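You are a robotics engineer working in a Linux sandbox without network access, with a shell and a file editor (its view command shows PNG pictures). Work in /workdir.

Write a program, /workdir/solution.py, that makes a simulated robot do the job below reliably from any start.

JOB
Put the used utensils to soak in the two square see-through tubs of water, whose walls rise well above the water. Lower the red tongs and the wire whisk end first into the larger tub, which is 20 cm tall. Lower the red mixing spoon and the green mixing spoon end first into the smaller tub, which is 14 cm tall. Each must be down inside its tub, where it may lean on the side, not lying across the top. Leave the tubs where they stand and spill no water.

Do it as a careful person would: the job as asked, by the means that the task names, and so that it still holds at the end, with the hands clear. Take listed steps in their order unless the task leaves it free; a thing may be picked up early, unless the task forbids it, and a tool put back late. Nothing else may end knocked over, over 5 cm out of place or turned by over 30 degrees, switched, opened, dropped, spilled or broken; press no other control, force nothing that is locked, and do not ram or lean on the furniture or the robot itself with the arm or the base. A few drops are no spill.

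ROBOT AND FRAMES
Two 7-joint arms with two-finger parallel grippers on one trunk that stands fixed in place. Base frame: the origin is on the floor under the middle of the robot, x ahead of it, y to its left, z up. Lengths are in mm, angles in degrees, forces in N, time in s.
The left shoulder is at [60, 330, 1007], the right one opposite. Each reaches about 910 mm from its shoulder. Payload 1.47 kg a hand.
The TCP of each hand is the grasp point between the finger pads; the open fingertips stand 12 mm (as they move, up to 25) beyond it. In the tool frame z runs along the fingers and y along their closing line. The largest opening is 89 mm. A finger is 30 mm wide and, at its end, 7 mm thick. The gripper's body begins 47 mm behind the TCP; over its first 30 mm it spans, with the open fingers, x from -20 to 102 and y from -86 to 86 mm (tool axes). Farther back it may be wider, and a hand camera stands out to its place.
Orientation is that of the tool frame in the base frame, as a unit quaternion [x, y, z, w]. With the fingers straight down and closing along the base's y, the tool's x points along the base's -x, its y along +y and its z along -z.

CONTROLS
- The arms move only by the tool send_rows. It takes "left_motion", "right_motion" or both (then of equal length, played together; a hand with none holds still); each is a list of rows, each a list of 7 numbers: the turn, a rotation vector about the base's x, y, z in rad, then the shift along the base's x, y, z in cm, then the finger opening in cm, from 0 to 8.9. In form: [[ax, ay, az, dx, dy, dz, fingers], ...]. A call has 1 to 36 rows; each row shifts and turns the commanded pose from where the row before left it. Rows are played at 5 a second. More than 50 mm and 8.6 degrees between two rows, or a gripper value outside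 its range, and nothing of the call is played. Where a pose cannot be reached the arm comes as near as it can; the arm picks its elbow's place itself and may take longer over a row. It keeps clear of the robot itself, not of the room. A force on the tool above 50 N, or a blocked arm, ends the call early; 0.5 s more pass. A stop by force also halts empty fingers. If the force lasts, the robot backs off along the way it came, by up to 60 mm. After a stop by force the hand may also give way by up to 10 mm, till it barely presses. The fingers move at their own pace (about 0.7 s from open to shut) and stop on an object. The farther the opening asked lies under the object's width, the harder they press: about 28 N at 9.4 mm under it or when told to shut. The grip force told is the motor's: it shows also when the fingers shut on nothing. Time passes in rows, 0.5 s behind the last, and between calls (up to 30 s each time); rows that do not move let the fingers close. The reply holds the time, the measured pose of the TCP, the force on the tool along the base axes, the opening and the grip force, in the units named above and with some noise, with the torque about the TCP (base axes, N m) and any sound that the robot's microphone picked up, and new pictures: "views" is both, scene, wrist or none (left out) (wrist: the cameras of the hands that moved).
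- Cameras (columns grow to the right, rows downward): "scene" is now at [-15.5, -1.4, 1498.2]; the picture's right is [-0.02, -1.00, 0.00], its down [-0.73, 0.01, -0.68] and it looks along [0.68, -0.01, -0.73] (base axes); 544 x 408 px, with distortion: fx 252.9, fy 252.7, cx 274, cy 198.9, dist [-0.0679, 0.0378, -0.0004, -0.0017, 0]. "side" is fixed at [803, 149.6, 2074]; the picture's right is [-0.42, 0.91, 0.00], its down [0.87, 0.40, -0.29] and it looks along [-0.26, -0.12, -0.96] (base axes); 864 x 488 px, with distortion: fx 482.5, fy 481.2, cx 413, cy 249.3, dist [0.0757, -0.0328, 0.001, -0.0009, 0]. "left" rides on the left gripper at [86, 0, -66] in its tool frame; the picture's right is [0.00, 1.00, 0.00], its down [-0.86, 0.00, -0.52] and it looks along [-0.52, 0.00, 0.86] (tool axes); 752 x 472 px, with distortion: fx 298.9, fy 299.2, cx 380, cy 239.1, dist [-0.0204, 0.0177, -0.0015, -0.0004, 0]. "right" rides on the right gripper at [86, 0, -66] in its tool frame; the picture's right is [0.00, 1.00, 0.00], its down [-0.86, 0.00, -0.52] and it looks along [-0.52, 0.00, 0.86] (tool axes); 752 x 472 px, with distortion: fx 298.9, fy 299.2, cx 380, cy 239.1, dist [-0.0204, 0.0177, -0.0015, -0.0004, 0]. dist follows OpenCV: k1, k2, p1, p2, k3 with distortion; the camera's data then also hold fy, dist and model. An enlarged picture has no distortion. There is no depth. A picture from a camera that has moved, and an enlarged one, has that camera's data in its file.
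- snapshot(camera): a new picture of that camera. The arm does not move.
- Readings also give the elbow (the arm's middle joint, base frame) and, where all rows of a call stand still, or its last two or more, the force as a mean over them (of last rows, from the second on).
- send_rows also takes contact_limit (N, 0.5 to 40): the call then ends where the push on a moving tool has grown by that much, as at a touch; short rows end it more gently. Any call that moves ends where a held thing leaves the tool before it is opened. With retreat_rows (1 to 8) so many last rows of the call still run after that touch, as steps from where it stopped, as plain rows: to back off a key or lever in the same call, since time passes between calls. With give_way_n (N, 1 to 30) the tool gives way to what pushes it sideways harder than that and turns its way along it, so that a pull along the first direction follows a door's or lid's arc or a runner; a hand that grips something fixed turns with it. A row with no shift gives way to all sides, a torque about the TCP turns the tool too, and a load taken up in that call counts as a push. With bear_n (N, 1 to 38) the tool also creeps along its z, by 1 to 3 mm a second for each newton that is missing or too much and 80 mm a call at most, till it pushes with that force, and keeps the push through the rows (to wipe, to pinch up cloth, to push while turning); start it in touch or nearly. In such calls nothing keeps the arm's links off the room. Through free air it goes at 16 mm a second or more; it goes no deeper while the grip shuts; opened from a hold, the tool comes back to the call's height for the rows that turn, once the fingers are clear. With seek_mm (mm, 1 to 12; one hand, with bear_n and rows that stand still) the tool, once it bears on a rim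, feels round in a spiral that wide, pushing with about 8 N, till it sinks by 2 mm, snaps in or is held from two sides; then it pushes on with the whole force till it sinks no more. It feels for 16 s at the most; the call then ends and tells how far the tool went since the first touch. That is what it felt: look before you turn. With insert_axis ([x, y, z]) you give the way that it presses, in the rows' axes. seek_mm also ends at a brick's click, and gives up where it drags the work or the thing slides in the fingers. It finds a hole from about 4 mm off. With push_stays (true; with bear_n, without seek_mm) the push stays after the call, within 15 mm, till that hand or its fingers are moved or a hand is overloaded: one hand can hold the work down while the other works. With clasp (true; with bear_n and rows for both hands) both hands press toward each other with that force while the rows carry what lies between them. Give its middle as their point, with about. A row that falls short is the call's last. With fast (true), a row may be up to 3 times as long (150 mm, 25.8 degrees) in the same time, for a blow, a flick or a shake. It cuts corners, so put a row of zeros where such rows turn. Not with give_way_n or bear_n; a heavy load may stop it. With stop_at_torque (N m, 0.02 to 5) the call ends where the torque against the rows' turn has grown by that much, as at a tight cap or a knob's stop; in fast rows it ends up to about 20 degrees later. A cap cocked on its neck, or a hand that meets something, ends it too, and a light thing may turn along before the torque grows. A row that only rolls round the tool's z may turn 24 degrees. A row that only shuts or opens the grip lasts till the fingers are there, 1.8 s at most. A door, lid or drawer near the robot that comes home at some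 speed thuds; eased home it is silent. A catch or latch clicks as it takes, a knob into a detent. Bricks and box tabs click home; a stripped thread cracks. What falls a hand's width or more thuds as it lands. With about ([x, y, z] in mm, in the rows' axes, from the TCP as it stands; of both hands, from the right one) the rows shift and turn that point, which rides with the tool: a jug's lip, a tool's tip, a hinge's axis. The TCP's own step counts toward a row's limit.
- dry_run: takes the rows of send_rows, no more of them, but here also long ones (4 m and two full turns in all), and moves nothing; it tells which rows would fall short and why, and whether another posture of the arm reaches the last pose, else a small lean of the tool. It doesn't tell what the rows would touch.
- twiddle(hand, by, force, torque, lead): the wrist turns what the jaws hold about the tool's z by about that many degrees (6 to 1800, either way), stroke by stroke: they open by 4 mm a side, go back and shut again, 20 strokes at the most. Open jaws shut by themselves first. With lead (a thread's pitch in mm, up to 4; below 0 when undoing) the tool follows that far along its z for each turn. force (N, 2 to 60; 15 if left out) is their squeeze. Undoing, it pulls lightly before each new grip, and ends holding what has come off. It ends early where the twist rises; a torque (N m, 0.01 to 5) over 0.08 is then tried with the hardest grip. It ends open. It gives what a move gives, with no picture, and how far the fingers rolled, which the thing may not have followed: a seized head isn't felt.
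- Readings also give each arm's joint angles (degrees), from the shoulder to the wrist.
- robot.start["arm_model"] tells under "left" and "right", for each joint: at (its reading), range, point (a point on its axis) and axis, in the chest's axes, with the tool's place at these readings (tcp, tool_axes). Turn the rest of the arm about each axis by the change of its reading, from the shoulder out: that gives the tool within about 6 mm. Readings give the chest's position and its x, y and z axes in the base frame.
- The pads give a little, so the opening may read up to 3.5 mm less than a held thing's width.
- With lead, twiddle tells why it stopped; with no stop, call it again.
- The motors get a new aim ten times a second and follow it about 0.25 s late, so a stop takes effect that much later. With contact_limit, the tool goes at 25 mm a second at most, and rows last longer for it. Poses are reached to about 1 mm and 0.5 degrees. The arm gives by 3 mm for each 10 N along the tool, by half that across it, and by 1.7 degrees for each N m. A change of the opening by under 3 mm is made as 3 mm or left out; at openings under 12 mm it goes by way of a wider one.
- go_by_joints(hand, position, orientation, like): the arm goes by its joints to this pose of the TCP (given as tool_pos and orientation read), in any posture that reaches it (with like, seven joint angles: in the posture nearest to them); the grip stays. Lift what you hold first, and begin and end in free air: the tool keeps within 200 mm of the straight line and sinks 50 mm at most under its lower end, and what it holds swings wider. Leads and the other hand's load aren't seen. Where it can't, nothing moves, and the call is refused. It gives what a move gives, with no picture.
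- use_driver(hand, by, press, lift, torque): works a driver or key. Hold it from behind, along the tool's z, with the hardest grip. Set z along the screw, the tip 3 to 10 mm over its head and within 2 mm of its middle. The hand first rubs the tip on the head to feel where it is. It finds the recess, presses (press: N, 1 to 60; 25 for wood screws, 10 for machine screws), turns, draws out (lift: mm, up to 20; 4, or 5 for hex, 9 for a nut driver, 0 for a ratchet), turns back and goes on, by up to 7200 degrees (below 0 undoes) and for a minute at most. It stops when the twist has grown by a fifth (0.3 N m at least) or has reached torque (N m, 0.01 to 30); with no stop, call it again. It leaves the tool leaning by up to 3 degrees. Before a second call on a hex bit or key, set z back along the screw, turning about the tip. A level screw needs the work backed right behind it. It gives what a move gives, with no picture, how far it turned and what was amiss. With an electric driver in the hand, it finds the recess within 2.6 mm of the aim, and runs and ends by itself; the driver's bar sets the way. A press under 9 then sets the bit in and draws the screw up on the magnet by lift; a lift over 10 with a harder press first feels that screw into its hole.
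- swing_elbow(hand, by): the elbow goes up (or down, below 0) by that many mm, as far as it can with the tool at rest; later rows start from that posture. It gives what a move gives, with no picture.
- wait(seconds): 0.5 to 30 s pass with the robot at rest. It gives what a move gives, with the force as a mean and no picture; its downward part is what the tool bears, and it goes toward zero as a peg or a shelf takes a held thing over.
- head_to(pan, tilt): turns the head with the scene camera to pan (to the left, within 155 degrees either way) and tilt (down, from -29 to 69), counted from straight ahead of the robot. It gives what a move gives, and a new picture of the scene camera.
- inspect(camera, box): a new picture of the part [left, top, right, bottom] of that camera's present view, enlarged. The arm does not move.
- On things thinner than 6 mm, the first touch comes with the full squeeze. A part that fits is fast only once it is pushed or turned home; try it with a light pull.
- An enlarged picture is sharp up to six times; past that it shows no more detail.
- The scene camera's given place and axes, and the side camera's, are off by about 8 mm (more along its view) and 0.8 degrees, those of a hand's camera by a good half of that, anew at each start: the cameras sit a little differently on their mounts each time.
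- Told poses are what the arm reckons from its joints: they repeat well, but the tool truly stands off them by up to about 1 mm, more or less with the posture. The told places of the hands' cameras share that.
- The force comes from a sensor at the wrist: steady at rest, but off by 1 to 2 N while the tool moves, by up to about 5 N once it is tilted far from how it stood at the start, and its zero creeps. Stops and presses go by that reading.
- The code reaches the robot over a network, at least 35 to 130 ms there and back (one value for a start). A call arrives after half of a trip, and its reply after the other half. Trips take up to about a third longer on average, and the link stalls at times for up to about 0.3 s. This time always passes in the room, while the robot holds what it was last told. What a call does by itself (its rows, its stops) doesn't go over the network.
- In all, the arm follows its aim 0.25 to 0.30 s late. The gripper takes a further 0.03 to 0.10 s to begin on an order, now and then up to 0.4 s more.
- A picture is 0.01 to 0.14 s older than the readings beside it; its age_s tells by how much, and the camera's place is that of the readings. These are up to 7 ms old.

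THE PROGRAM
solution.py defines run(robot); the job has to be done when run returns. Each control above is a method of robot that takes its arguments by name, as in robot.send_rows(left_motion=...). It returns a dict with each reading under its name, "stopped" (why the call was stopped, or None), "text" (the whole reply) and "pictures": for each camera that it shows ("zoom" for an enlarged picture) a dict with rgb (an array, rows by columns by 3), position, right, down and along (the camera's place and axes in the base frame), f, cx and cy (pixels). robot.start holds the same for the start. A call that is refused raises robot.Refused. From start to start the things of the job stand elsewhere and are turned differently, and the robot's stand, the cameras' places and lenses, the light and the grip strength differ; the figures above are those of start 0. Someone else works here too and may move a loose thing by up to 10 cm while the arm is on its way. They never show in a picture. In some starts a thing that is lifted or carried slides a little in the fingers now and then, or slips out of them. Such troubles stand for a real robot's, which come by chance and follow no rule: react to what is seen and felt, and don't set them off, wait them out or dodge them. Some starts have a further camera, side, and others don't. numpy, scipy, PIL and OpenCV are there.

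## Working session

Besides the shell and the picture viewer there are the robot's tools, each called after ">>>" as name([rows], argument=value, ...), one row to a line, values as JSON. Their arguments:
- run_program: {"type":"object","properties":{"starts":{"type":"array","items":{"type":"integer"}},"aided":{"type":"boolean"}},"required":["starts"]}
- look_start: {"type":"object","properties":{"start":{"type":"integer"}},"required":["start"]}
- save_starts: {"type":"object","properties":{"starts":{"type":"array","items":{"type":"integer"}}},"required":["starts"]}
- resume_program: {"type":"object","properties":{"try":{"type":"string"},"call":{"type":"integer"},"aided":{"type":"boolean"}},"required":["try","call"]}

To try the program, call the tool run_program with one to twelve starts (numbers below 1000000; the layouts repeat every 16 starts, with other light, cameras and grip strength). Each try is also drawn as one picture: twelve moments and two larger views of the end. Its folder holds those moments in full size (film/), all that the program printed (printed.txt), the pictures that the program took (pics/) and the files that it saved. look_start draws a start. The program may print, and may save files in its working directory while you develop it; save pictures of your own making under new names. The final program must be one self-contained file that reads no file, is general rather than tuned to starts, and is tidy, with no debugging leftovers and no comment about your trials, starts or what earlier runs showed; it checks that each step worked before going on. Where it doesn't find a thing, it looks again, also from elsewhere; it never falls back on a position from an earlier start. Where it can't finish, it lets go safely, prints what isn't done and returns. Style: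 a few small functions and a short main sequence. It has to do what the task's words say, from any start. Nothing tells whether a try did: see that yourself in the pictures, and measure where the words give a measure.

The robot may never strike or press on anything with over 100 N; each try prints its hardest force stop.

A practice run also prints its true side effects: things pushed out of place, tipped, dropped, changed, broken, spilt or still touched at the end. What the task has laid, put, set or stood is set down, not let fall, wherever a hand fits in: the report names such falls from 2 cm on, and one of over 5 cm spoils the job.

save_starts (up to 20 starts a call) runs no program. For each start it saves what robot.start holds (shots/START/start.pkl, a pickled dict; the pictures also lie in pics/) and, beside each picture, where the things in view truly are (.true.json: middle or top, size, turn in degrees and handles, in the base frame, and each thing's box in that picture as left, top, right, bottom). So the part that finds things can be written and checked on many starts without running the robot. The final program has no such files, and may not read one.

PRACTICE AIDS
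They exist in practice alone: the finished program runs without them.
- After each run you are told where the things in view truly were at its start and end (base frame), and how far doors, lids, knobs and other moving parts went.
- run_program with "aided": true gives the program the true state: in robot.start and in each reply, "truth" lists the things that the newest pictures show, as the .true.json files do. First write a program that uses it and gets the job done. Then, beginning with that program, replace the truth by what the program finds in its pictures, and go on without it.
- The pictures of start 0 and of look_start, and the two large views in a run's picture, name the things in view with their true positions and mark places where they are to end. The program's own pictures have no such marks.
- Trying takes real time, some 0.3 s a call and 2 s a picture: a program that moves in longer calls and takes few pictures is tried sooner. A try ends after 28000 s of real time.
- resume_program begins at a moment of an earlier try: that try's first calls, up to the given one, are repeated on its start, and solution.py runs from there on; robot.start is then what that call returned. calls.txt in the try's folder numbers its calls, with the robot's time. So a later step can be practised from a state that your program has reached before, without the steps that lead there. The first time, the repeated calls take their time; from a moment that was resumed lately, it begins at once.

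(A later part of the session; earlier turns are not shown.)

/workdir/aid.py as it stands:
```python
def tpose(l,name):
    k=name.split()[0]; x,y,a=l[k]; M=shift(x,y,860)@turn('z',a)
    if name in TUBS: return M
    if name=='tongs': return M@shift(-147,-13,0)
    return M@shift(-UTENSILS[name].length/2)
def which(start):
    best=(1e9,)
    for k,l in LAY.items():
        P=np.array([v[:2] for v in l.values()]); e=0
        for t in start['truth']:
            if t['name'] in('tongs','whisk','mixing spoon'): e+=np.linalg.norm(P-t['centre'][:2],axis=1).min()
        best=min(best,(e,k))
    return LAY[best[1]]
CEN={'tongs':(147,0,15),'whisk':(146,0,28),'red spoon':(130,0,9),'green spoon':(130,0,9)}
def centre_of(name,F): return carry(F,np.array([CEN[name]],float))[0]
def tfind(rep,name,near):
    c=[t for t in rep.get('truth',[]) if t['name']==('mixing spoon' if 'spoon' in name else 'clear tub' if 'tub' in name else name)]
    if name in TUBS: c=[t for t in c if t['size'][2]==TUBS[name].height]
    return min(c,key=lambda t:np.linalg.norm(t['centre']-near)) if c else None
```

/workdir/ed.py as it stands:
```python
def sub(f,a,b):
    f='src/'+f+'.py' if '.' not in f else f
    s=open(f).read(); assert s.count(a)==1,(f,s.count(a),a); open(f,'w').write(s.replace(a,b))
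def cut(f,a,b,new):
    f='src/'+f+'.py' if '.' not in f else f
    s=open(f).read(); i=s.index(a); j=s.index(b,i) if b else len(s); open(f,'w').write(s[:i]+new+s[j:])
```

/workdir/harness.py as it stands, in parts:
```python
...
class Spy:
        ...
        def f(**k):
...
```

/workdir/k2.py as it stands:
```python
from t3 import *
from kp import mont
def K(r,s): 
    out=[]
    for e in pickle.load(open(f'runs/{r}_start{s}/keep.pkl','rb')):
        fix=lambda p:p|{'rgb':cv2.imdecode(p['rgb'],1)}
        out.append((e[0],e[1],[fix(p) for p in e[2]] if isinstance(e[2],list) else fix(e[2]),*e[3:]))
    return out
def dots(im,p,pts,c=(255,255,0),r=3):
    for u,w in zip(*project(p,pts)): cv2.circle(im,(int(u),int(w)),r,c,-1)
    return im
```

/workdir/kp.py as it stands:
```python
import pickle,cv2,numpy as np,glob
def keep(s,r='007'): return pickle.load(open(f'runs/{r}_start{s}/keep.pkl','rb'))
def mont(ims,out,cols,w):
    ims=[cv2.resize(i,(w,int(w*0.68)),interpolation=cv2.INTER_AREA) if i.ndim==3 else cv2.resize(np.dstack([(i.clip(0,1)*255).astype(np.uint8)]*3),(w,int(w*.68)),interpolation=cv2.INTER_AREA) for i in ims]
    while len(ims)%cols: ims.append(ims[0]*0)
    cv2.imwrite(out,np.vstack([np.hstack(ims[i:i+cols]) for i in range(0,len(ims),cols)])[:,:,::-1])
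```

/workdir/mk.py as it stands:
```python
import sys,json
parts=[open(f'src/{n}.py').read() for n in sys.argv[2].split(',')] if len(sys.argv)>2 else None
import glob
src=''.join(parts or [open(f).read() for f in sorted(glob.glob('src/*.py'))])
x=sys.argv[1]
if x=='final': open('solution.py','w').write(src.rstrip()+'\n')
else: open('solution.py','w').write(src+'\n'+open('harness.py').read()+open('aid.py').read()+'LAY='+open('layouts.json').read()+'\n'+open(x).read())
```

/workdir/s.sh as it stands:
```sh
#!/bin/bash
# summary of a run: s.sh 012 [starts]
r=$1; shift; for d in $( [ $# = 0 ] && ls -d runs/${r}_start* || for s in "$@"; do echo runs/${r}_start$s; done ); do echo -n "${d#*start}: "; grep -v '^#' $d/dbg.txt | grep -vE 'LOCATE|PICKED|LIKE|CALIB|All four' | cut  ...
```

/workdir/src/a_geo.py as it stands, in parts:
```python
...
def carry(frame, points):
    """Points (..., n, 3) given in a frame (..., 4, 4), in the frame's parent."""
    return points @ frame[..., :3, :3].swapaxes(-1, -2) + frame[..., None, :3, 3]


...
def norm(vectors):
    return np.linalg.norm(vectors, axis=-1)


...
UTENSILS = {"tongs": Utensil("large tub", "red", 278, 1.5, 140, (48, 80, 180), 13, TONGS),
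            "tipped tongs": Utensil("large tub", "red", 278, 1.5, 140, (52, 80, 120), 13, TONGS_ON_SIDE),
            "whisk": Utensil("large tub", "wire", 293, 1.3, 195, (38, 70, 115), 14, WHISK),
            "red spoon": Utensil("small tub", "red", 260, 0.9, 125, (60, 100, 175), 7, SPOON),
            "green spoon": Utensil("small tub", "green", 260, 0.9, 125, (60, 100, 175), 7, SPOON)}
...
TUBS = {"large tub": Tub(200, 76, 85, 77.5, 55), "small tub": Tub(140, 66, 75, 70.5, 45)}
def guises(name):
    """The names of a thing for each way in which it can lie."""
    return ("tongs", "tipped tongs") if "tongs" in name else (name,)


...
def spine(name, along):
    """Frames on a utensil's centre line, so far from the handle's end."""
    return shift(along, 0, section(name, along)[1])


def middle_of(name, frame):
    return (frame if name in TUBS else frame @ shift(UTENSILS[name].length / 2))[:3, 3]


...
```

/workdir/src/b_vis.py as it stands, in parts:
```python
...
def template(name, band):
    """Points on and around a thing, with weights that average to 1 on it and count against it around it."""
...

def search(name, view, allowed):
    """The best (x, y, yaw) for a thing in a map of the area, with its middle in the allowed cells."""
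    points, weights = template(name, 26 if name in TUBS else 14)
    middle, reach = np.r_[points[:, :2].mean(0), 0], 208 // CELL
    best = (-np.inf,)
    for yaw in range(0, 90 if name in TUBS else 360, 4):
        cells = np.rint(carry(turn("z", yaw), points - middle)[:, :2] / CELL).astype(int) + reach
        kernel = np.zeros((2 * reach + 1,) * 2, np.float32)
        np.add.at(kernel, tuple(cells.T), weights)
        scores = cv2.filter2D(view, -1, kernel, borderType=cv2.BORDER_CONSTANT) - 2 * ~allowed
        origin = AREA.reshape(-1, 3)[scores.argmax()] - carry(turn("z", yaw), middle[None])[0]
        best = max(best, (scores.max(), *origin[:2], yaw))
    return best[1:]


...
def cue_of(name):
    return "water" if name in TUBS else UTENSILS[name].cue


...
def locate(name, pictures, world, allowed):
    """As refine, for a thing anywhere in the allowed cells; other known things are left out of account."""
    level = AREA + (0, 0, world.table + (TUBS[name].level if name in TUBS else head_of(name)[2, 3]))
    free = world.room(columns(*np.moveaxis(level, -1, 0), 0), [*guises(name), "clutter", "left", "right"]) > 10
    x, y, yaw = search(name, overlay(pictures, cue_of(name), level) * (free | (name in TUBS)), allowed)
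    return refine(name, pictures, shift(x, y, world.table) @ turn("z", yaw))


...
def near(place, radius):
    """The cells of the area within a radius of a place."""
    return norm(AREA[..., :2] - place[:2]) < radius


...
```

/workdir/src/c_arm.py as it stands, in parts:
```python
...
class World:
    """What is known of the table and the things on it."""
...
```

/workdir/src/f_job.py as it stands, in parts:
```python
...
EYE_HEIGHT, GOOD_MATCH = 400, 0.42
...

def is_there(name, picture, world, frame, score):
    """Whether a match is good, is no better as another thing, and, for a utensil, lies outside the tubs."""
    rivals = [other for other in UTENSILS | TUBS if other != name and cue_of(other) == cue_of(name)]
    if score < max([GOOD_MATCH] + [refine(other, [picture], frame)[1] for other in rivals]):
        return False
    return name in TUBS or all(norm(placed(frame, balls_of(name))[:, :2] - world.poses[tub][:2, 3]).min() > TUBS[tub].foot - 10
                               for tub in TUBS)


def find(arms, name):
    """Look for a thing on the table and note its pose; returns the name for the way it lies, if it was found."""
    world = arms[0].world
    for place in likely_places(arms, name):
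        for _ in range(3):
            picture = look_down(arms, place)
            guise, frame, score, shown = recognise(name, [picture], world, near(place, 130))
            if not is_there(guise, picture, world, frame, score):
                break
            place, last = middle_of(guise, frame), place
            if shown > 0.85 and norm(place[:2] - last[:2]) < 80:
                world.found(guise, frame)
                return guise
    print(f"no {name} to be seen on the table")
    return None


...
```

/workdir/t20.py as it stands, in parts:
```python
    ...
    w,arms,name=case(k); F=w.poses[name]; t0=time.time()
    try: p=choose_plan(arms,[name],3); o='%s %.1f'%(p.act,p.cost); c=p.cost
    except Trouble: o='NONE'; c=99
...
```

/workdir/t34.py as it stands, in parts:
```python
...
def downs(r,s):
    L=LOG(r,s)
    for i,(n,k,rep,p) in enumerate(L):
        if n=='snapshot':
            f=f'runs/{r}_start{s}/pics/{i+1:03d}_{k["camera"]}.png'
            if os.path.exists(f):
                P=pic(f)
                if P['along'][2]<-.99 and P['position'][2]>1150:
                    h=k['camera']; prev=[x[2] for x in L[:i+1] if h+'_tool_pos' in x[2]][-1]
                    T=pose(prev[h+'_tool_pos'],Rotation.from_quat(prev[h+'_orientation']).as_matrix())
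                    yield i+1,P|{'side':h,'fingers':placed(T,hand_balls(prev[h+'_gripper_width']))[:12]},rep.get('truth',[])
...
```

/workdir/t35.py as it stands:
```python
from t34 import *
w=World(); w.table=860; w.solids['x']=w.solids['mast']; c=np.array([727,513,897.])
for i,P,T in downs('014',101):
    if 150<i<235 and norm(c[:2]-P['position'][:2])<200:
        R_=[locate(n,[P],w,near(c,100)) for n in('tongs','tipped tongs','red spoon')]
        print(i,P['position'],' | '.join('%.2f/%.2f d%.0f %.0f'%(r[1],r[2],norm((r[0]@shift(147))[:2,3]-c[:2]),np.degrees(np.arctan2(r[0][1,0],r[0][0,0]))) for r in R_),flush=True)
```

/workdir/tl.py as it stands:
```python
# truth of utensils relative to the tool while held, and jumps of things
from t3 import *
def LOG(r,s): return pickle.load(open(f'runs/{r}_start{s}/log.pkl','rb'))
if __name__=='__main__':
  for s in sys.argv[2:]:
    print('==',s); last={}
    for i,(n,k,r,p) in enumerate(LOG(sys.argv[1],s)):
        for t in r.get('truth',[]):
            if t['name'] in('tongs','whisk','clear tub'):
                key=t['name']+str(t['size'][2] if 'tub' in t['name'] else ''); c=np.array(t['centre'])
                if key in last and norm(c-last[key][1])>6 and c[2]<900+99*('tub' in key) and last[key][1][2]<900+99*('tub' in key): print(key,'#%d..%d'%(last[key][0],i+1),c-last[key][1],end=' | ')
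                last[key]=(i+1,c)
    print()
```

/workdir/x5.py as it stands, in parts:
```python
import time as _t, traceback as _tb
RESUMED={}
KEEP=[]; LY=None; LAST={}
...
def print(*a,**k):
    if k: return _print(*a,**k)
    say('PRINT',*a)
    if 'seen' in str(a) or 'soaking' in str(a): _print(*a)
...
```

```bash
cd /workdir && python3 - <<'E'
from ed import *
sub('t34.py',"""    L=LOG(r,s)
""","""    L=LOG(r,s); fs=iter([f for f in sorted(glob.glob(f'runs/{r}_start{s}/pics/*.png')) if '/000_' not in f and f.endswith(('left.png','right.png'))])
""")
sub('t34.py',"""            f=f'runs/{r}_start{s}/pics/{i+1:03d}_{k["camera"]}.png'
""","""            f=next(fs); assert k['camera'] in f
""")
E
python3 t35.py; python3 t34.py 89 90 94 97 98 103 107
```

```text
157 [ 595.  476. 1256.] 0.20/1.00 d41 -116 | 0.57/1.00 d5 -122 | 0.55/1.00 d35 -121
161 [ 613.  611. 1263.] 0.21/1.00 d41 -122 | 0.55/1.00 d4 -121 | 0.37/1.00 d40 -121
163 [ 676.  348. 1259.] 0.38/0.44 d18 65 | 0.58/0.67 d6 -122 | 0.70/0.71 d29 -122
175 [ 682.  518. 1245.] 0.21/0.92 d13 65 | 0.72/1.00 d1 -122 | 0.63/1.00 d40 -120
177 [ 750.  611. 1257.] 0.26/0.89 d28 65 | 0.69/1.00 d5 -122 | 0.60/1.00 d65 -122
179 [ 641.  382. 1262.] 0.19/1.00 d27 51 | 0.69/1.00 d13 -122 | 0.67/1.00 d30 -122
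183 [ 599.  614. 1245.] 0.24/1.00 d41 -120 | 0.57/1.00 d4 -121 | 0.40/1.00 d5 57
185 [ 676.  373. 1252.] 0.24/0.44 d18 63 | 0.44/0.50 d31 58 | 0.58/0.59 d29 -123
197 [ 686.  500. 1256.] 0.17/1.00 d23 68 | 0.75/1.00 d1 -122 | 0.63/1.00 d38 -121
199 [ 739.  584. 1295.] 0.26/0.75 d42 -127 | 0.74/0.94 d10 -120 | 0.68/0.81 d56 -121
89 12 flat 0.54/1.00 d22 | 0.21/1.00 d9 | 0.20/1.00 d43
89 15 spoon 0.23/0.93 d21 | 0.65/0.94 d4 | 0.78/0.95 d23
89 18 spoon 0.20/1.00 d221 | 0.18/1.00 d139 | 0.24/1.00 d148
89 24 flat 0.32/0.93 d19 | 0.25/0.98 d3 | 0.19/1.00 d22Traceback (most recent call last):
  File "/workdir/t34.py", line 23, in <module>
    c=np.array(t['centre'])
               ~^^^^^^^^^^
KeyError: 'centre'
```

```bash
cd /workdir && python3 - <<'E'
from ed import *
cut('f_job','def is_there','def find(','''def is_there(name, picture, world, frame, score):
    """Whether a match is good, is no better as another thing, and, for a utensil, lies outside the tubs."""
    if score < GOOD_MATCH:
        return False
    covered = footprint(name, frame)
    for rival in UTENSILS | TUBS:
        if rival not in guises(name) and cue_of(rival) == cue_of(name):
            other, other_score, _ = locate(rival, [picture], world, near(middle_of(name, frame), 110))
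            if other_score > score + 0.04 and (cKDTree(footprint(rival, other)).query(covered)[0] < 10).mean() > 0.4:
                return False
    return name in TUBS or all(norm(covered - world.poses[tub][:2, 3]).min() > TUBS[tub].foot - 15 for tub in TUBS)


''')
sub('b_vis','def search(','''def footprint(name, frame):
    points, weights = template(name, 8)
    return carry(frame, points[weights > 0])[:, :2]


def search(''')
sub('t34.py',"            c=np.array(t['centre'])\n","            if 'centre' not in t: continue\n            c=np.array(t['centre'])\n")
E
cat > t36.py <<'E'
from t34 import *
w=World(); w.table=860; w.solids['x']=w.solids['mast']
for s in sys.argv[1:]:
    out=[]; cnt={}
    for i,P,T in downs('014',s):
        for t in T:
            if t['name']!='clear tub' or 'centre' not in t: continue
            c=np.array(t['centre']); k='L' if t['size'][2]>170 else 'S'
            if norm(c[:2]-P['position'][:2])>70 or cnt.get(k,0)>=3: continue
            cnt[k]=cnt.get(k,0)+1
            R_=[locate(n,[P],w,near(c,100))[1] for n in TUBS]; out.append('%s %.0f/%.0f'%(k,R_[0]*100,R_[1]*100))
    print(s,*out,sep=' | ',flush=True)
E
python3 t36.py 89 90 94 97 98 99 100 103 107; python3 t34.py 90 94 97 98 103 107 99 100 | grep -v " 0.[123].*| 0.[123].*| 0.[123]"
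```

```text
89 | L 83/44 | S 37/83 | L 85/47 | L 83/46 | S 36/52
90 | L 76/40 | S 48/79 | L 79/38 | L 81/42 | S 44/78 | S 39/67
94 | L 66/42 | L 68/44 | L 47/32 | S 41/85 | S 49/88 | S 46/74
97 | L 77/45 | S 51/88 | L 77/45 | L 77/45 | S 35/89 | S 36/60
98 | L 73/41 | S 43/74 | L 69/39 | L 58/32 | S 44/75 | S 40/55
99 | L 77/42 | S 36/79 | L 76/43 | L 76/40 | S 33/78 | S 44/58
100 | S 45/74 | L 83/46 | S 53/77 | L 82/44 | L 83/47 | S 57/80
103 | L 75/41 | L 76/42 | S 58/78 | L 76/40 | S 55/76 | S 55/52
107 | L 81/42 | L 82/44 | S 56/79 | L 83/39 | S 60/80 | S 47/56
90 10 flat 0.65/1.00 d10 | 0.36/1.00 d23 | 0.33/1.00 d24
90 18 spoon 0.07/0.90 d99 | 0.12/0.99 d96 | 0.29/0.93 d111
90 21 spoon 0.24/1.00 d31 | 0.61/1.00 d4 | 0.84/1.00 d15
90 30 flat 0.62/1.00 d11 | 0.28/1.00 d28 | 0.24/1.00 d36
94 10 flat 0.53/0.89 d16 | 0.28/0.93 d37 | 0.24/0.98 d36
94 15 spoon 0.23/1.00 d27 | 0.58/1.00 d1 | 0.84/1.00 d16
94 15 spoon 0.21/1.00 d107 | 0.50/1.00 d120 | 0.84/1.00 d121
94 30 flat 0.62/1.00 d16 | 0.28/1.00 d38 | 0.26/1.00 d51
97 12 flat 0.61/1.00 d14 | 0.31/1.00 d32 | 0.25/1.00 d45
97 15 spoon 0.23/1.00 d28 | 0.54/1.00 d25 | 0.83/1.00 d13
97 32 flat 0.58/1.00 d16 | 0.28/1.00 d35 | 0.24/1.00 d44
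97 37 spoon 0.23/1.00 d29 | 0.57/1.00 d25 | 0.86/1.00 d14
98 10 flat 0.52/1.00 d14 | 0.21/1.00 d9 | 0.19/1.00 d38
98 15 spoon 0.23/1.00 d27 | 0.57/1.00 d27 | 0.83/1.00 d15
98 19 spoon 0.06/1.00 d107 | 0.14/1.00 d93 | 0.32/1.00 d108
98 26 flat 0.66/1.00 d13 | 0.29/1.00 d8 | 0.28/1.00 d7
103 21 spoon 0.21/0.87 d34 | 0.51/0.83 d9 | 0.84/0.82 d18
103 28 flat 0.70/1.00 d12 | 0.34/1.00 d11 | 0.36/1.00 d11
103 39 spoon 0.23/1.00 d29 | 0.58/1.00 d19 | 0.81/1.00 d25
103 66 flat 0.68/1.00 d9 | 0.33/1.00 d10 | 0.31/1.00 d11
107 10 flat 0.65/1.00 d14 | 0.36/1.00 d31 | 0.30/1.00 d43
107 19 spoon 0.06/1.00 d99 | 0.15/1.00 d101 | 0.20/1.00 d115
107 25 spoon 0.23/1.00 d19 | 0.51/1.00 d7 | 0.85/1.00 d21
107 28 flat 0.63/1.00 d16 | 0.30/1.00 d35 | 0.26/1.00 d44
99 18 spoon 0.05/1.00 d88 | 0.15/1.00 d106 | 0.33/1.00 d117
99 31 flat 0.60/1.00 d7 | 0.26/1.00 d28 | 0.24/1.00 d45
99 36 spoon 0.24/1.00 d36 | 0.59/1.00 d8 | 0.84/1.00 d11
99 41 flat 0.61/1.00 d8 | 0.27/1.00 d29 | 0.24/1.00 d46
100 10 flat 0.65/1.00 d15 | 0.36/1.00 d33 | 0.32/1.00 d35
100 22 flat 0.62/0.94 d16 | 0.29/0.99 d5 | 0.27/1.00 d4
100 35 spoon 0.23/1.00 d26 | 0.58/1.00 d3 | 0.81/1.00 d16
100 152 spoon 0.23/1.00 d29 | 0.59/1.00 d2 | 0.81/1.00 d13
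```

```bash
cd /workdir && python3 mk.py x5.py; sed -i 's/^RESUMED={}/RESUMED={"large tub":("tongs",),"small tub":()}/' solution.py
```

```text
(no output)
```

>>> resume_program(try="014_start101", call=153, aided=true)

```text
start 101: the program ran to its end; ended at 689 s after 165 calls; force stops 0; side effects: none; picture: runs/017_start101/film.png
truly, at the start (base frame, mm): tongs middle [671.0, 261.0, 875.0], turned 177.0 degrees; whisk middle [607.0, 464.0, 888.0], turned -81.0 degrees; mixing spoon middle [508.0, -246.0, 868.0], turned 0.0 degrees; mixing spoon middle [728.0, -321.0, 869.0], turned 92.0 degrees; clear tub middle [582.0, -102.0, 930.0], turned 110.0 degrees
truly, at the end (base frame, mm): tongs middle [695.0, 143.0, 994.0], turned -178.0 degrees; whisk middle [623.0, 70.0, 1008.0], turned 77.0 degrees; mixing spoon middle [508.0, -246.0, 868.0], turned 0.0 degrees; mixing spoon middle [728.0, -321.0, 869.0], turned 92.0 degrees
All four utensils are soaking.
```

```bash
cd /workdir && ./s.sh 017; grep -v '^#' runs/017_start101/dbg.txt | tail -22 | cut -c1-120; python3 mk.py x5.py; sed -i 's/^RESUMED={}/RESUMED={"large tub":()}/' solution.py
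```

```text
101: PLAN tipped tongs left slide 2.0 s120 t0 r13 back | to/l slide 1.4 | to/l 1.2 H-0 D+66 H-0 L H-2 D+64 H-2 L H-4 D+12 T | 730 
    LOCATE tipped tongs 1 score 0.31 shown 1.00 [798. 478.]
    LOCATE red spoon 1 score 0.32 shown 1.00 [756. 467.]
    PLAN tongs left slide 1.4 s180 t7 r13 back
    PICKED tongs w 10.9 table 860.3
    LOCATE tongs 1 score 0.55 shown 1.00 [727. 401.]
    LOCATE tipped tongs 1 score 0.22 shown 1.00 [706. 394.]
    LOCATE red spoon 1 score 0.04 shown 0.81 [610. 374.]
    PLAN tongs left tub 1.2 s57 t10 r0 back
    PICKED tongs w 15.1 table 860.6
    HOLD tongs swing -0 slide 0 S [27. 40.] w 15.1
    DOWN +66 
    HOLD tongs swing -0 slide 0 S [27. 40.] w 15.1
    LOWERING tongs lean 15 turn 23 tool [ 699.  100. 1091.] 1
    HOLD tongs swing -2 slide 0 S [30. 40.] w 15.1
    DOWN +64 
    HOLD tongs swing -2 slide 0 S [29. 39.] w 15.1
    LOWERING tongs lean 18 turn 24 tool [ 703.  149. 1083.] 2
    HOLD tongs swing -4 slide 0 S [26. 37.] w 15.1
    DOWN +12 
    SOAKING tongs True [ 5. 26.]
    PRINT All four utensils are soaking.
    CPU 134 wall 730
```

>>> resume_program(try="014_start104", call=223, aided=true)

```text
start 104: the program ran to its end; ended at 659 s after 129 calls; force stops 0; side effects: none; picture: runs/018_start104/film.png
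truly, at the start (base frame, mm): tongs middle [663.0, 343.0, 875.0], turned -6.0 degrees; whisk middle [687.0, 481.0, 888.0], turned -161.0 degrees; mixing spoon middle [668.0, -215.0, 869.0], turned -4.0 degrees; mixing spoon middle [664.0, -320.0, 869.0], turned -163.0 degrees; clear tub middle [636.0, 149.0, 960.0], turned 94.0 degrees; clear tub middle [633.0, -49.0, 930.0], turned -80.0 degrees
truly, at the end (base frame, mm): tongs middle [588.0, 197.0, 995.0], turned 0.0 degrees; whisk middle [665.0, 113.0, 993.0], turned 136.0 degrees; mixing spoon middle [654.0, -16.0, 960.0], turned -162.0 degrees; mixing spoon middle [670.0, -63.0, 964.0], turned -176.0 degrees
All four utensils are soaking.
```

```bash
cd /workdir && ./s.sh 018; grep -v '^#' runs/018_start104/dbg.txt | tail -32 | cut -c1-120
```

```text
104: | re/r 1.0 H-4 L H-4 D-2 T | gr/r 0.4 H0 D+4 T | 426 
    LOCATE large tub 7 score 0.32 shown 1.00 [610. 929.]
    LOCATE large tub 1 score 0.25 shown 1.00 [645. 926.]
    LOCATE large tub 7 score 0.37 shown 1.00 [639. 148.]
    LOCATE large tub 1 score 0.48 shown 1.00 [637. 149.]
    LOCATE small tub 1 score 0.35 shown 1.00 [751. 139.]
    LOCATE small tub 1 score 0.83 shown 1.00 [633. -42.]
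    LOCATE large tub 1 score 0.47 shown 1.00 [634. -52.]
    LOCATE whisk 7 score 0.45 shown 0.83 [ 749. 1119.]
    LOCATE red spoon 1 score 0.83 shown 0.97 [ 682. -288.]
    LOCATE tongs 1 score 0.02 shown 0.99 [ 594. -284.]
    LOCATE tipped tongs 1 score 0.63 shown 0.95 [ 675. -291.]
    LOCATE green spoon 1 score 0.56 shown 1.00 [ 666. -319.]
    LOCATE red spoon 1 score 0.84 shown 1.00 [ 681. -289.]
    LOCATE tongs 1 score 0.03 shown 0.78 [ 571. -296.]
    LOCATE tipped tongs 1 score 0.62 shown 1.00 [ 676. -290.]
    LOCATE green spoon 1 score 0.56 shown 1.00 [ 665. -317.]
    PLAN red spoon right tub 1.0 s59 t20 r0 back
    PICKED red spoon w 22.0 table 860.9
    HOLD red spoon swing -4 slide 0 S [57. 15.] w 22.0
    LOWERING red spoon lean 17 turn 6 tool [ 674.   -6. 1071.] 0
    HOLD red spoon swing -4 slide 0 S [59. 16.] w 22.0
    DOWN -2 
    SOAKING red spoon True [66. 38.]
    LOCATE green spoon 1 score 0.83 shown 1.00 [ 663. -309.]
    PLAN green spoon right tub 0.4 s60 t-5 r0 back
    PICKED green spoon w 22.0 table 861.0
    HOLD green spoon swing 0 slide 0 S [27. 46.] w 22.0
    DOWN +4 
    LIKE 0.56
    SOAKING green spoon True [58. 49.]
    PRINT All four utensils are soaking.
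    CPU 30 wall 426
```

```bash
cd /workdir; python3 mk.py x5.py; sed -i "s/o='%s %.1f'%(p.act,p.cost)/o='%s %.1f m%d'%(p.act,p.cost,w.utensil_margin)/" t20.py; (OMP_NUM_THREADS=1 nice python3 t20.py "range(100)" > my/t20.txt 2>&1 &) ; echo started
```

```text
started
```

>>> run_program(starts=[108,109,110,111,112,113,114,115,116,117,118,119], aided=true)

```text
start 108: the program ran to its end; ended at 452 s after 229 calls; force stops 0; side effects: none; picture: runs/019_start108/film.png
truly, at the start (base frame, mm): tongs middle [645.0, 274.0, 875.0], turned 0.0 degrees; whisk middle [645.0, 400.0, 888.0], turned -156.0 degrees; mixing spoon middle [589.0, -253.0, 869.0], turned -171.0 degrees; mixing spoon middle [690.0, -386.0, 869.0], turned 24.0 degrees
truly, at the end (base frame, mm): tongs middle [744.0, 145.0, 1008.0], turned -47.0 degrees; whisk middle [704.0, 91.0, 1004.0], turned -12.0 degrees; mixing spoon middle [872.0, -143.0, 959.0], turned 115.0 degrees; mixing spoon middle [828.0, -116.0, 952.0], turned -27.0 degrees
All four utensils are soaking.

start 109: the program ran to its end; ended at 515 s after 267 calls; force stops 0; side effects: none; picture: runs/019_start109/film.png
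truly, at the start (base frame, mm): tongs middle [587.0, 309.0, 875.0], turned -172.0 degrees; whisk middle [550.0, 645.0, 888.0], turned -98.0 degrees; mixing spoon middle [532.0, -80.0, 869.0], turned 85.0 degrees; mixing spoon middle [762.0, -303.0, 869.0], turned 177.0 degrees
truly, at the end (base frame, mm): tongs middle [747.0, 158.0, 996.0], turned 177.0 degrees; whisk middle [649.0, 171.0, 1005.0], turned 2.0 degrees; mixing spoon middle [665.0, -67.0, 958.0], turned 90.0 degrees; mixing spoon middle [610.0, -21.0, 986.0], turned -24.0 degrees
All four utensils are soaking.

start 110: the program ran to its end; ended at 321 s after 172 calls; force stops 0; side effects: none; picture: runs/019_start110/film.png
truly, at the start (base frame, mm): tongs middle [535.0, 355.0, 875.0], turned 5.0 degrees; whisk middle [555.0, 607.0, 888.0], turned -68.0 degrees; mixing spoon middle [560.0, -190.0, 869.0], turned 0.0 degrees; mixing spoon middle [674.0, -262.0, 869.0], turned 177.0 degrees; clear tub middle [601.0, -33.0, 930.0], turned 90.0 degrees
truly, at the end (base frame, mm): tongs middle [620.0, 113.0, 998.0], turned 131.0 degrees; whisk middle [546.0, 160.0, 998.0], turned 23.0 degrees; mixing spoon middle [584.0, -46.0, 951.0], turned 41.0 degrees; mixing spoon middle [634.0, -12.0, 957.0], turned -113.0 degrees
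All four utensils are soaking.

start 111: the program ran to its end; ended at 469 s after 256 calls; force stops 0; side effects: spatula on the floor; picture: runs/019_start111/film.png
truly, at the start (base frame, mm): tongs middle [624.0, 263.0, 875.0], turned 12.0 degrees; whisk middle [549.0, 592.0, 888.0], turned 150.0 degrees; mixing spoon middle [624.0, -244.0, 869.0], turned 0.0 degrees; mixing spoon middle [639.0, -388.0, 869.0], turned 28.0 degrees; clear tub middle [630.0, 100.0, 960.0], turned -90.0 degrees
truly, at the end (base frame, mm): tongs middle [662.0, 113.0, 999.0], turned 131.0 degrees; whisk middle [589.0, 83.0, 986.0], turned 55.0 degrees; mixing spoon middle [786.0, -100.0, 950.0], turned 31.0 degrees; mixing spoon middle [922.0, -1482.0, 8.0], turned -100.0 degrees
no green spoon to be seen on the table
Not seen in their tubs: green spoon

start 112: the program ran to its end; ended at 420 s after 213 calls; force stops 0; side effects: none; picture: runs/019_start112/film.png
truly, at the start (base frame, mm): tongs middle [579.0, 345.0, 875.0], turned -99.0 degrees; whisk middle [818.0, 303.0, 888.0], turned -97.0 degrees; mixing spoon middle [614.0, -317.0, 869.0], turned 6.0 degrees; mixing spoon middle [506.0, -435.0, 868.0], turned 12.0 degrees; clear tub middle [516.0, 52.0, 960.0], turned -9.0 degrees
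truly, at the end (base frame, mm): tongs middle [520.0, 22.0, 999.0], turned 175.0 degrees; tub top [516.0, 52.0, 864.0], turned -9.0 degrees; whisk middle [537.0, 95.0, 1006.0], turned -114.0 degrees; mixing spoon middle [817.0, -143.0, 951.0], turned -29.0 degrees; mixing spoon middle [845.0, -117.0, 957.0], turned -126.0 degrees
All four utensils are soaking.

start 113: the program ran to its end; ended at 513 s after 255 calls; force stops 0; side effects: none; picture: runs/019_start113/film.png
truly, at the start (base frame, mm): tongs middle [581.0, 178.0, 875.0], turned 109.0 degrees; whisk middle [599.0, 552.0, 888.0], turned -120.0 degrees; mixing spoon middle [671.0, -236.0, 869.0], turned -2.0 degrees; mixing spoon middle [599.0, -388.0, 869.0], turned -23.0 degrees; clear tub middle [535.0, -98.0, 930.0], turned -21.0 degrees
truly, at the end (base frame, mm): tongs middle [806.0, 22.0, 995.0], turned 167.0 degrees; whisk middle [776.0, 13.0, 1032.0], turned 110.0 degrees; mixing spoon middle [539.0, -71.0, 957.0], turned -135.0 degrees; mixing spoon middle [557.0, -81.0, 953.0], turned -155.0 degrees
All four utensils are soaking.

start 114: the program ran to its end; ended at 406 s after 196 calls; force stops 0; side effects: none; picture: runs/019_start114/film.png
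truly, at the start (base frame, mm): tongs middle [590.0, 319.0, 875.0], turned -174.0 degrees; whisk middle [654.0, 539.0, 888.0], turned -172.0 degrees; mixing spoon middle [564.0, -190.0, 869.0], turned 174.0 degrees; mixing spoon middle [538.0, -318.0, 869.0], turned -12.0 degrees; clear tub middle [429.0, 148.0, 960.0], turned 179.0 degrees
truly, at the end (base frame, mm): tongs middle [440.0, 124.0, 999.0], turned 15.0 degrees; whisk middle [383.0, 198.0, 1003.0], turned -66.0 degrees; mixing spoon middle [670.0, 49.0, 951.0], turned -160.0 degrees; mixing spoon middle [692.0, 36.0, 963.0], turned -143.0 degrees
All four utensils are soaking.

start 115: the program ran to its end; ended at 551 s after 285 calls; force stops 0; side effects: none; picture: runs/019_start115/film.png
truly, at the start (base frame, mm): tongs middle [811.0, 197.0, 875.0], turned 1.0 degrees; whisk middle [666.0, 436.0, 888.0], turned -74.0 degrees; mixing spoon middle [610.0, -290.0, 869.0], turned 0.0 degrees; mixing spoon middle [635.0, -425.0, 869.0], turned -150.0 degrees; clear tub middle [538.0, 62.0, 960.0], turned 79.0 degrees
truly, at the end (base frame, mm): tongs middle [508.0, 41.0, 993.0], turned 30.0 degrees; whisk middle [586.0, 71.0, 996.0], turned -109.0 degrees; mixing spoon middle [841.0, -202.0, 951.0], turned 11.0 degrees; mixing spoon middle [844.0, -232.0, 1001.0], turned -132.0 degrees; clear tub middle [863.0, -199.0, 930.0], turned 61.0 degrees; clear tub middle [538.0, 62.0, 960.0], turned 79.0 degrees
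no green spoon to be seen on the table
Not seen in their tubs: green spoon

start 116: the program ran to its end; ended at 490 s after 237 calls; force stops 0; side effects: none; picture: runs/019_start116/film.png
truly, at the start (base frame, mm): tongs middle [610.0, 260.0, 875.0], turned 13.0 degrees; whisk middle [693.0, 517.0, 888.0], turned 13.0 degrees; mixing spoon middle [466.0, -191.0, 869.0], turned -111.0 degrees; mixing spoon middle [707.0, -387.0, 869.0], turned 29.0 degrees; clear tub middle [546.0, 90.0, 960.0], turned -104.0 degrees
truly, at the end (base frame, mm): tongs middle [598.0, 80.0, 999.0], turned 164.0 degrees; whisk middle [511.0, 120.0, 996.0], turned -77.0 degrees; mixing spoon middle [699.0, -95.0, 956.0], turned -104.0 degrees; mixing spoon middle [667.0, -141.0, 951.0], turned 63.0 degrees
All four utensils are soaking.

start 117: the program ran to its end; ended at 414 s after 204 calls; force stops 0; side effects: none; picture: runs/019_start117/film.png
truly, at the start (base frame, mm): tongs middle [671.0, 261.0, 875.0], turned 177.0 degrees; whisk middle [607.0, 464.0, 888.0], turned -81.0 degrees; mixing spoon middle [508.0, -246.0, 868.0], turned 0.0 degrees; mixing spoon middle [728.0, -321.0, 869.0], turned 92.0 degrees; clear tub middle [654.0, 131.0, 960.0], turned 179.0 degrees
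truly, at the end (base frame, mm): tongs middle [691.0, 149.0, 1007.0], turned -92.0 degrees; whisk middle [600.0, 96.0, 1006.0], turned 52.0 degrees; mixing spoon middle [570.0, -121.0, 951.0], turned 60.0 degrees; mixing spoon middle [613.0, -104.0, 959.0], turned -153.0 degrees
All four utensils are soaking.

start 118: the program ran to its end; ended at 468 s after 235 calls; force stops 0; side effects: none; picture: runs/019_start118/film.png
truly, at the start (base frame, mm): tongs middle [493.0, 120.0, 875.0], turned 80.0 degrees; whisk middle [806.0, 365.0, 888.0], turned 88.0 degrees; mixing spoon middle [560.0, -290.0, 869.0], turned 0.0 degrees; mixing spoon middle [578.0, -434.0, 869.0], turned 168.0 degrees
truly, at the end (base frame, mm): tongs middle [697.0, 60.0, 997.0], turned 167.0 degrees; whisk middle [589.0, 93.0, 1005.0], turned -34.0 degrees; mixing spoon middle [787.0, -259.0, 963.0], turned 11.0 degrees; mixing spoon middle [811.0, -189.0, 958.0], turned -141.0 degrees
All four utensils are soaking.

start 119: the program ran to its end; ended at 500 s after 246 calls; force stops 0; side effects: none; picture: runs/019_start119/film.png
truly, at the start (base frame, mm): tongs middle [662.0, 232.0, 875.0], turned -176.0 degrees; whisk middle [715.0, 404.0, 888.0], turned 20.0 degrees; mixing spoon middle [561.0, -275.0, 869.0], turned 1.0 degrees; mixing spoon middle [782.0, -385.0, 869.0], turned 13.0 degrees; clear tub middle [496.0, 91.0, 960.0], turned 3.0 degrees; clear tub middle [611.0, -100.0, 930.0], turned 179.0 degrees
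truly, at the end (base frame, mm): tongs middle [479.0, 34.0, 1000.0], turned 41.0 degrees; whisk middle [541.0, 153.0, 1007.0], turned -120.0 degrees; mixing spoon middle [633.0, -132.0, 957.0], turned 154.0 degrees; mixing spoon middle [642.0, -75.0, 962.0], turned -166.0 degrees
All four utensils are soaking.
```

```bash
cd /workdir; ./s.sh 019; wc -l my/t20.txt; grep -v " soak [0-4]\.\| slide [0-4]\." my/t20.txt
```

```text
108: | to/l 2.6 H0 D-4 T | wh/l slide 2.0 | wh/l 1.7 H2 D+70 H-0 L H4,5 L H4,5 D-2 T | re/r 0.4 H-6 L H-4 D-5 T | gr/r 1.2 H-4 L H-4 D+3 T | 1111 
109: | to/l 1.4 H-0 D+12 T | wh/l slide 2.0 | wh/l 2.0 H-4 L H-2 D-2 T | re/r 0.2 H-2 D-1 T | gr/r slide 1.8 | gr/r 1.5 MOVED F | gr/r 1.3 H4 L H2 D+0 T | 1270 
110: | to/l 2.9 H-0 D+4 T | wh/l 1.9 H2 D-1 T | re/l 0.4 H0 D-1 T | gr/r 1.1 H0 D-4 T | 825 
111: | to/l 1.7 MOVED F | to/l 1.9 H-2 D+10 T | wh/l 2.1 H-2 D+5 T | re/r 0.6 H-2 D+2 T | gr/r 0.7 SLIP8 F !! no green to be seen on the table !! Not seen in their tubs: green | 1223 
112: | to/l 0.7 H-0 D+7 T | wh/l slide 2.4 | wh/l 1.8 H-0 D-5 T | re/r 0.3 H2 D-0 T | gr/r 1.3 H-2 D+2 T | 1053 
113: | to/l slide 1.5 | to/l 1.7 MOVED F | to/l 2.1 H0 D+2 T | wh/l 3.2 H-4 L H-4 D+17 T | re/r 1.9 H4 D+2 T | gr/r 1.4 H2 D+2 T | 1419 
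114: | to/l 1.4 H-0 D+8 T | wh/l slide 1.8 | wh/l 1.8 H2 D-2 T | re/r 0.1 H-2 D+3 T | gr/r 1.4 H2 D-2 T | 971 
115: | wh/l 1.7 H0 D-7 T | to/l slide 2.6 | to/l 2.8 H-0 D-6 T | re/r 0.6 MOVED F | re/r 0.3 H6 L H6 D+2 T | gr/r 1.5 H38,15 !! there is no way down into the tub F !! no green to be seen on the table !! Not seen in their tubs: green | 1327 
116: | to/l slide 0.8 !! the fingers missed the tongs | to/l slide 1.2 | to/l 1.0 H0 D+8 T | wh/l 1.8 H4 L H4 D-3 T | re/r 0.3 H2 D+2 T | gr/r 0.4 H-0 D-3 T | 1215 
117: | wh/l 2.5 H-2 D-1 T | to/l slide 1.8 | to/l 2.7 H-2 D+2 T | re/l 0.4 H2 D-4 T | gr/r 1.7 H2 D-2 T | 1052 
118: | to/l 1.5 H-0 D+6 T | wh/l slide 2.4 !! the fingers missed the whisk PLAN whisk left nudge 12.1 s140 t9 r-34 front | wh/l 3.5 H2 D+2 T | re/r 1.1 H0 D+3 T | gr/r 0.9 H-8 L H-4 D-13 T | 1109 
119: | wh/l 1.9 H4 L H4 D-2 T | to/l slide 1.9 | to/l 2.0 H-0 D+2 T | re/r 1.0 H4 L H4 D-24 free H-4 L H-4 D-19 T | gr/r slide 2.6 | gr/r 3.2 H-6 L H-8 D-4 T | 1315 
100 my/t20.txt
15 green slide 16.4 m4 [ 905. -223.] yaw -160 room 86/65
36 whisk slide 16.2 m4 [688. 174.] yaw 147 room 78/35
41 red s slide 14.8 m4 [ 821. -178.] yaw -176 room 192/62
47 tongs nudge 21.0 m4 [649. 205.] yaw 9 room 3/3
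55 green nudge 28.3 m4 [ 915. -234.] yaw -106 room 140/140
60 tongs slide 15.5 m4 [852. 332.] yaw -167 room 3/3
71 green slide 6.8 m4 [ 762. -180.] yaw -172 room 100/6
94 tongs slide 14.7 m4 [773. 311.] yaw -178 room 19/19
98 whisk nudge 12.1 m4 [516. 238.] yaw 126 room 12/12
```

```bash
cd /workdir && grep -A16 "PLAN green" runs/019_start111/dbg.txt | grep -v "go_by\|inspect" | cut -c1-330; echo; grep -A32 "PLAN green" runs/019_start115/dbg.txt | grep -v "go_by\|inspect" | cut -c1-250; cat > t37.py <<'E'
from k2 import *
ims=[]
e=[e for e in K('019',115) if e[0]=='hold'][-1]
for p in e[2][:2]:
    im=p['rgb'].copy(); al=np.arange(0,260,20)
    for h,c in((e[4],(0,0,255)),(e[5],(255,255,0))): dots(im,p,carry(e[3]@np.linalg.inv(h),spine('green spoon',al)[:,:3,3]),c)
    ims.append(im)
ims+=[p['rgb'] for p in [e for e in K('019',115) if e[0]=='soak'][-1][2][:2]]
ims+=[p['rgb'] for p in [e for e in K('019',113) if e[0]=='soak' and e[1]=='whisk'][-1][2][:2]]
mont(ims,'my/a.png',2,650)
E
python3 t37.py
```

```text
    PLAN green spoon right tub 0.7 s59 t20 r0 back
#188 send_rows right t=368.7 p=[448.3, -478.4, 1301.6] F=[1.2, 0.6, 0.5] T=[-0.15, -0.01, 0.16] w=47.1/0.0 q=[-52, 6, -5, 90, 80, 128, -104]
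#193 send_rows right t=378.6 p=[567.9, -421.8, 959.5] F=[1.0, 0.9, 0.8] T=[-0.16, 0.16, 0.01] w=47.1/0.2 q=[-25, 0, 11, 124, 20, 43, 125]
#194 send_rows right t=381.6 p=[568.0, -422.0, 901.4] F=[1.3, 0.1, 0.4] T=[-0.05, 0.18, 0.04] w=47.1/0.0 q=[-25, 5, 11, 128, 22, 34, 121]
#195 send_rows right t=384.0 p=[568.2, -422.2, 886.6] F=[1.1, 0.8, 0.8] T=[-0.14, 0.14, 0.02] w=47.1/0.0 q=[-24, 6, 11, 129, 23, 32, 121] STOP stopped in row 9 (right hand): the force on the tool changed by as much as was asked; the commanded pose now lies on the row's line, as far along as the tool got
#196 send_rows right t=384.8 p=[567.7, -422.0, 888.9] F=[1.0, 0.4, 0.4] T=[-0.09, 0.13, 0.03] w=47.1/0.1 q=[-24, 6, 11, 129, 23, 32, 121]
#197 snapshot {'camera': 'right'}
#198 send_rows right t=386.5 p=[567.9, -421.9, 889.0] F=[0.8, 0.4, 0.4] T=[-0.07, 0.12, 0.02] w=21.7/22.6 q=[-24, 6, 11, 129, 23, 32, 121]
    PICKED green spoon w 21.7 table 859.8
#199 send_rows right t=394.3 p=[701.2, -368.6, 1134.2] F=[0.4, 3.3, -0.4] T=[-0.18, 0.05, -0.34] w=21.7/22.9 q=[-4, 6, 12, 104, -72, 47, 107]
#200 send_rows right t=396.4 p=[715.3, -343.5, 1243.9] F=[0.5, 3.2, 0.8] T=[-0.19, 0.09, -0.37] w=0.0/18.3 q=[-3, 6, 13, 89, -61, 50, 87] STOP stopped in row 8 (right hand): the held thing left the tool; the commanded pose is now the measured one heard=thud

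    PLAN green spoon right tub 1.5 s70 t10 r0 back
#209 send_rows right t=428.1 p=[448.8, -477.9, 1301.8] F=[-0.2, -0.7, -0.5] T=[0.1, -0.03, 0.02] w=49.3/0.1 q=[-52, 6, -4, 90, 80, 127, -104]
#212 send_rows right t=434.1 p=[688.9, -386.3, 958.0] F=[0.2, -0.1, -0.1] T=[0.03, 0.02, 0.0] w=49.3/0.1 q=[-3, 44, -1, 54, -5, 91, -33]
#213 send_rows right t=437.2 p=[689.0, -387.9, 901.1] F=[0.0, -0.1, -0.1] T=[0.03, -0.01, 0.0] w=49.3/0.1 q=[-3, 44, -1, 63, -5, 81, -32]
#214 send_rows right t=440.1 p=[688.7, -388.2, 885.0] F=[-0.1, -0.3, 0.6] T=[0.05, -0.01, 0.0] w=49.3/0.2 q=[-3, 44, -1, 65, -5, 79, -32] STOP stopped in row 12 (right hand): the force on the tool changed by as much as was asked; the commanded pose n
#215 send_rows right t=441.0 p=[687.6, -387.4, 887.5] F=[0.1, -0.3, -0.4] T=[0.05, 0.01, -0.01] w=49.3/0.2 q=[-3, 44, -1, 65, -5, 79, -32]
#216 snapshot {'camera': 'right'}
#217 send_rows right t=442.8 p=[688.2, -387.5, 888.2] F=[0.0, -0.2, 0.1] T=[0.03, -0.02, 0.0] w=20.9/23.8 q=[-3, 44, -1, 65, -5, 79, -32]
    PICKED green spoon w 20.9 table 860.0
#218 send_rows right t=450.7 p=[568.3, -507.3, 1164.6] F=[0.4, -0.2, -1.1] T=[0.01, 0.0, -0.06] w=20.9/23.7 q=[28, 14, -28, 88, -56, 93, 93]
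#219 send_rows right t=456.9 p=[874.9, -139.5, 1227.2] F=[-0.3, -0.5, -1.4] T=[0.05, -0.11, 0.07] w=20.9/23.9 q=[13, 48, 6, 35, -29, 37, 17]
    HOLD green spoon swing 38 slide 15 S [37. 36.] w 20.9
    PRINT there is no way down into the tub
#222 send_rows right t=459.7 p=[873.4, -140.7, 1242.9] F=[-0.3, -0.2, -1.3] T=[0.03, -0.09, 0.04] w=20.9/24.1 q=[14, 55, 7, 21, -28, 44, 13]
#223 send_rows right t=460.8 p=[873.3, -141.6, 1240.9] F=[-0.3, -0.5, -1.3] T=[0.06, -0.09, 0.07] w=20.9/23.9 q=[15, 51, 0, 28, -20, 40, 12]
#224 send_rows right t=468.6 p=[845.0, -177.7, 1187.2] F=[1.0, -0.2, -0.1] T=[-0.03, -0.2, 0.09] w=20.9/23.8 q=[10, 36, 4, 56, -18, 38, 7]
#225 send_rows right t=471.1 p=[840.1, -185.3, 1177.5] F=[0.8, -1.7, 0.1] T=[-0.31, -0.17, 0.14] w=20.9/23.9 q=[9, 35, 5, 57, -17, 39, 4] STOP stopped in row 10 (right hand): the force on the tool changed by as much as was asked; the commanded pose n
#226 send_rows right t=472.8 p=[839.7, -183.7, 1177.4] F=[-0.2, -0.3, -0.6] T=[0.03, -0.11, 0.04] w=48.1/0.0 q=[9, 36, 5, 56, -16, 41, 5]
#227 send_rows right t=473.9 p=[838.5, -177.8, 1209.1] F=[0.1, -0.4, -0.5] T=[0.05, -0.07, 0.04] w=48.1/0.0 q=[10, 39, 5, 45, -16, 48, 3]
    SOAKING green spoon False [-10.  -9.]
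#234 snapshot {'camera': 'right'}
```

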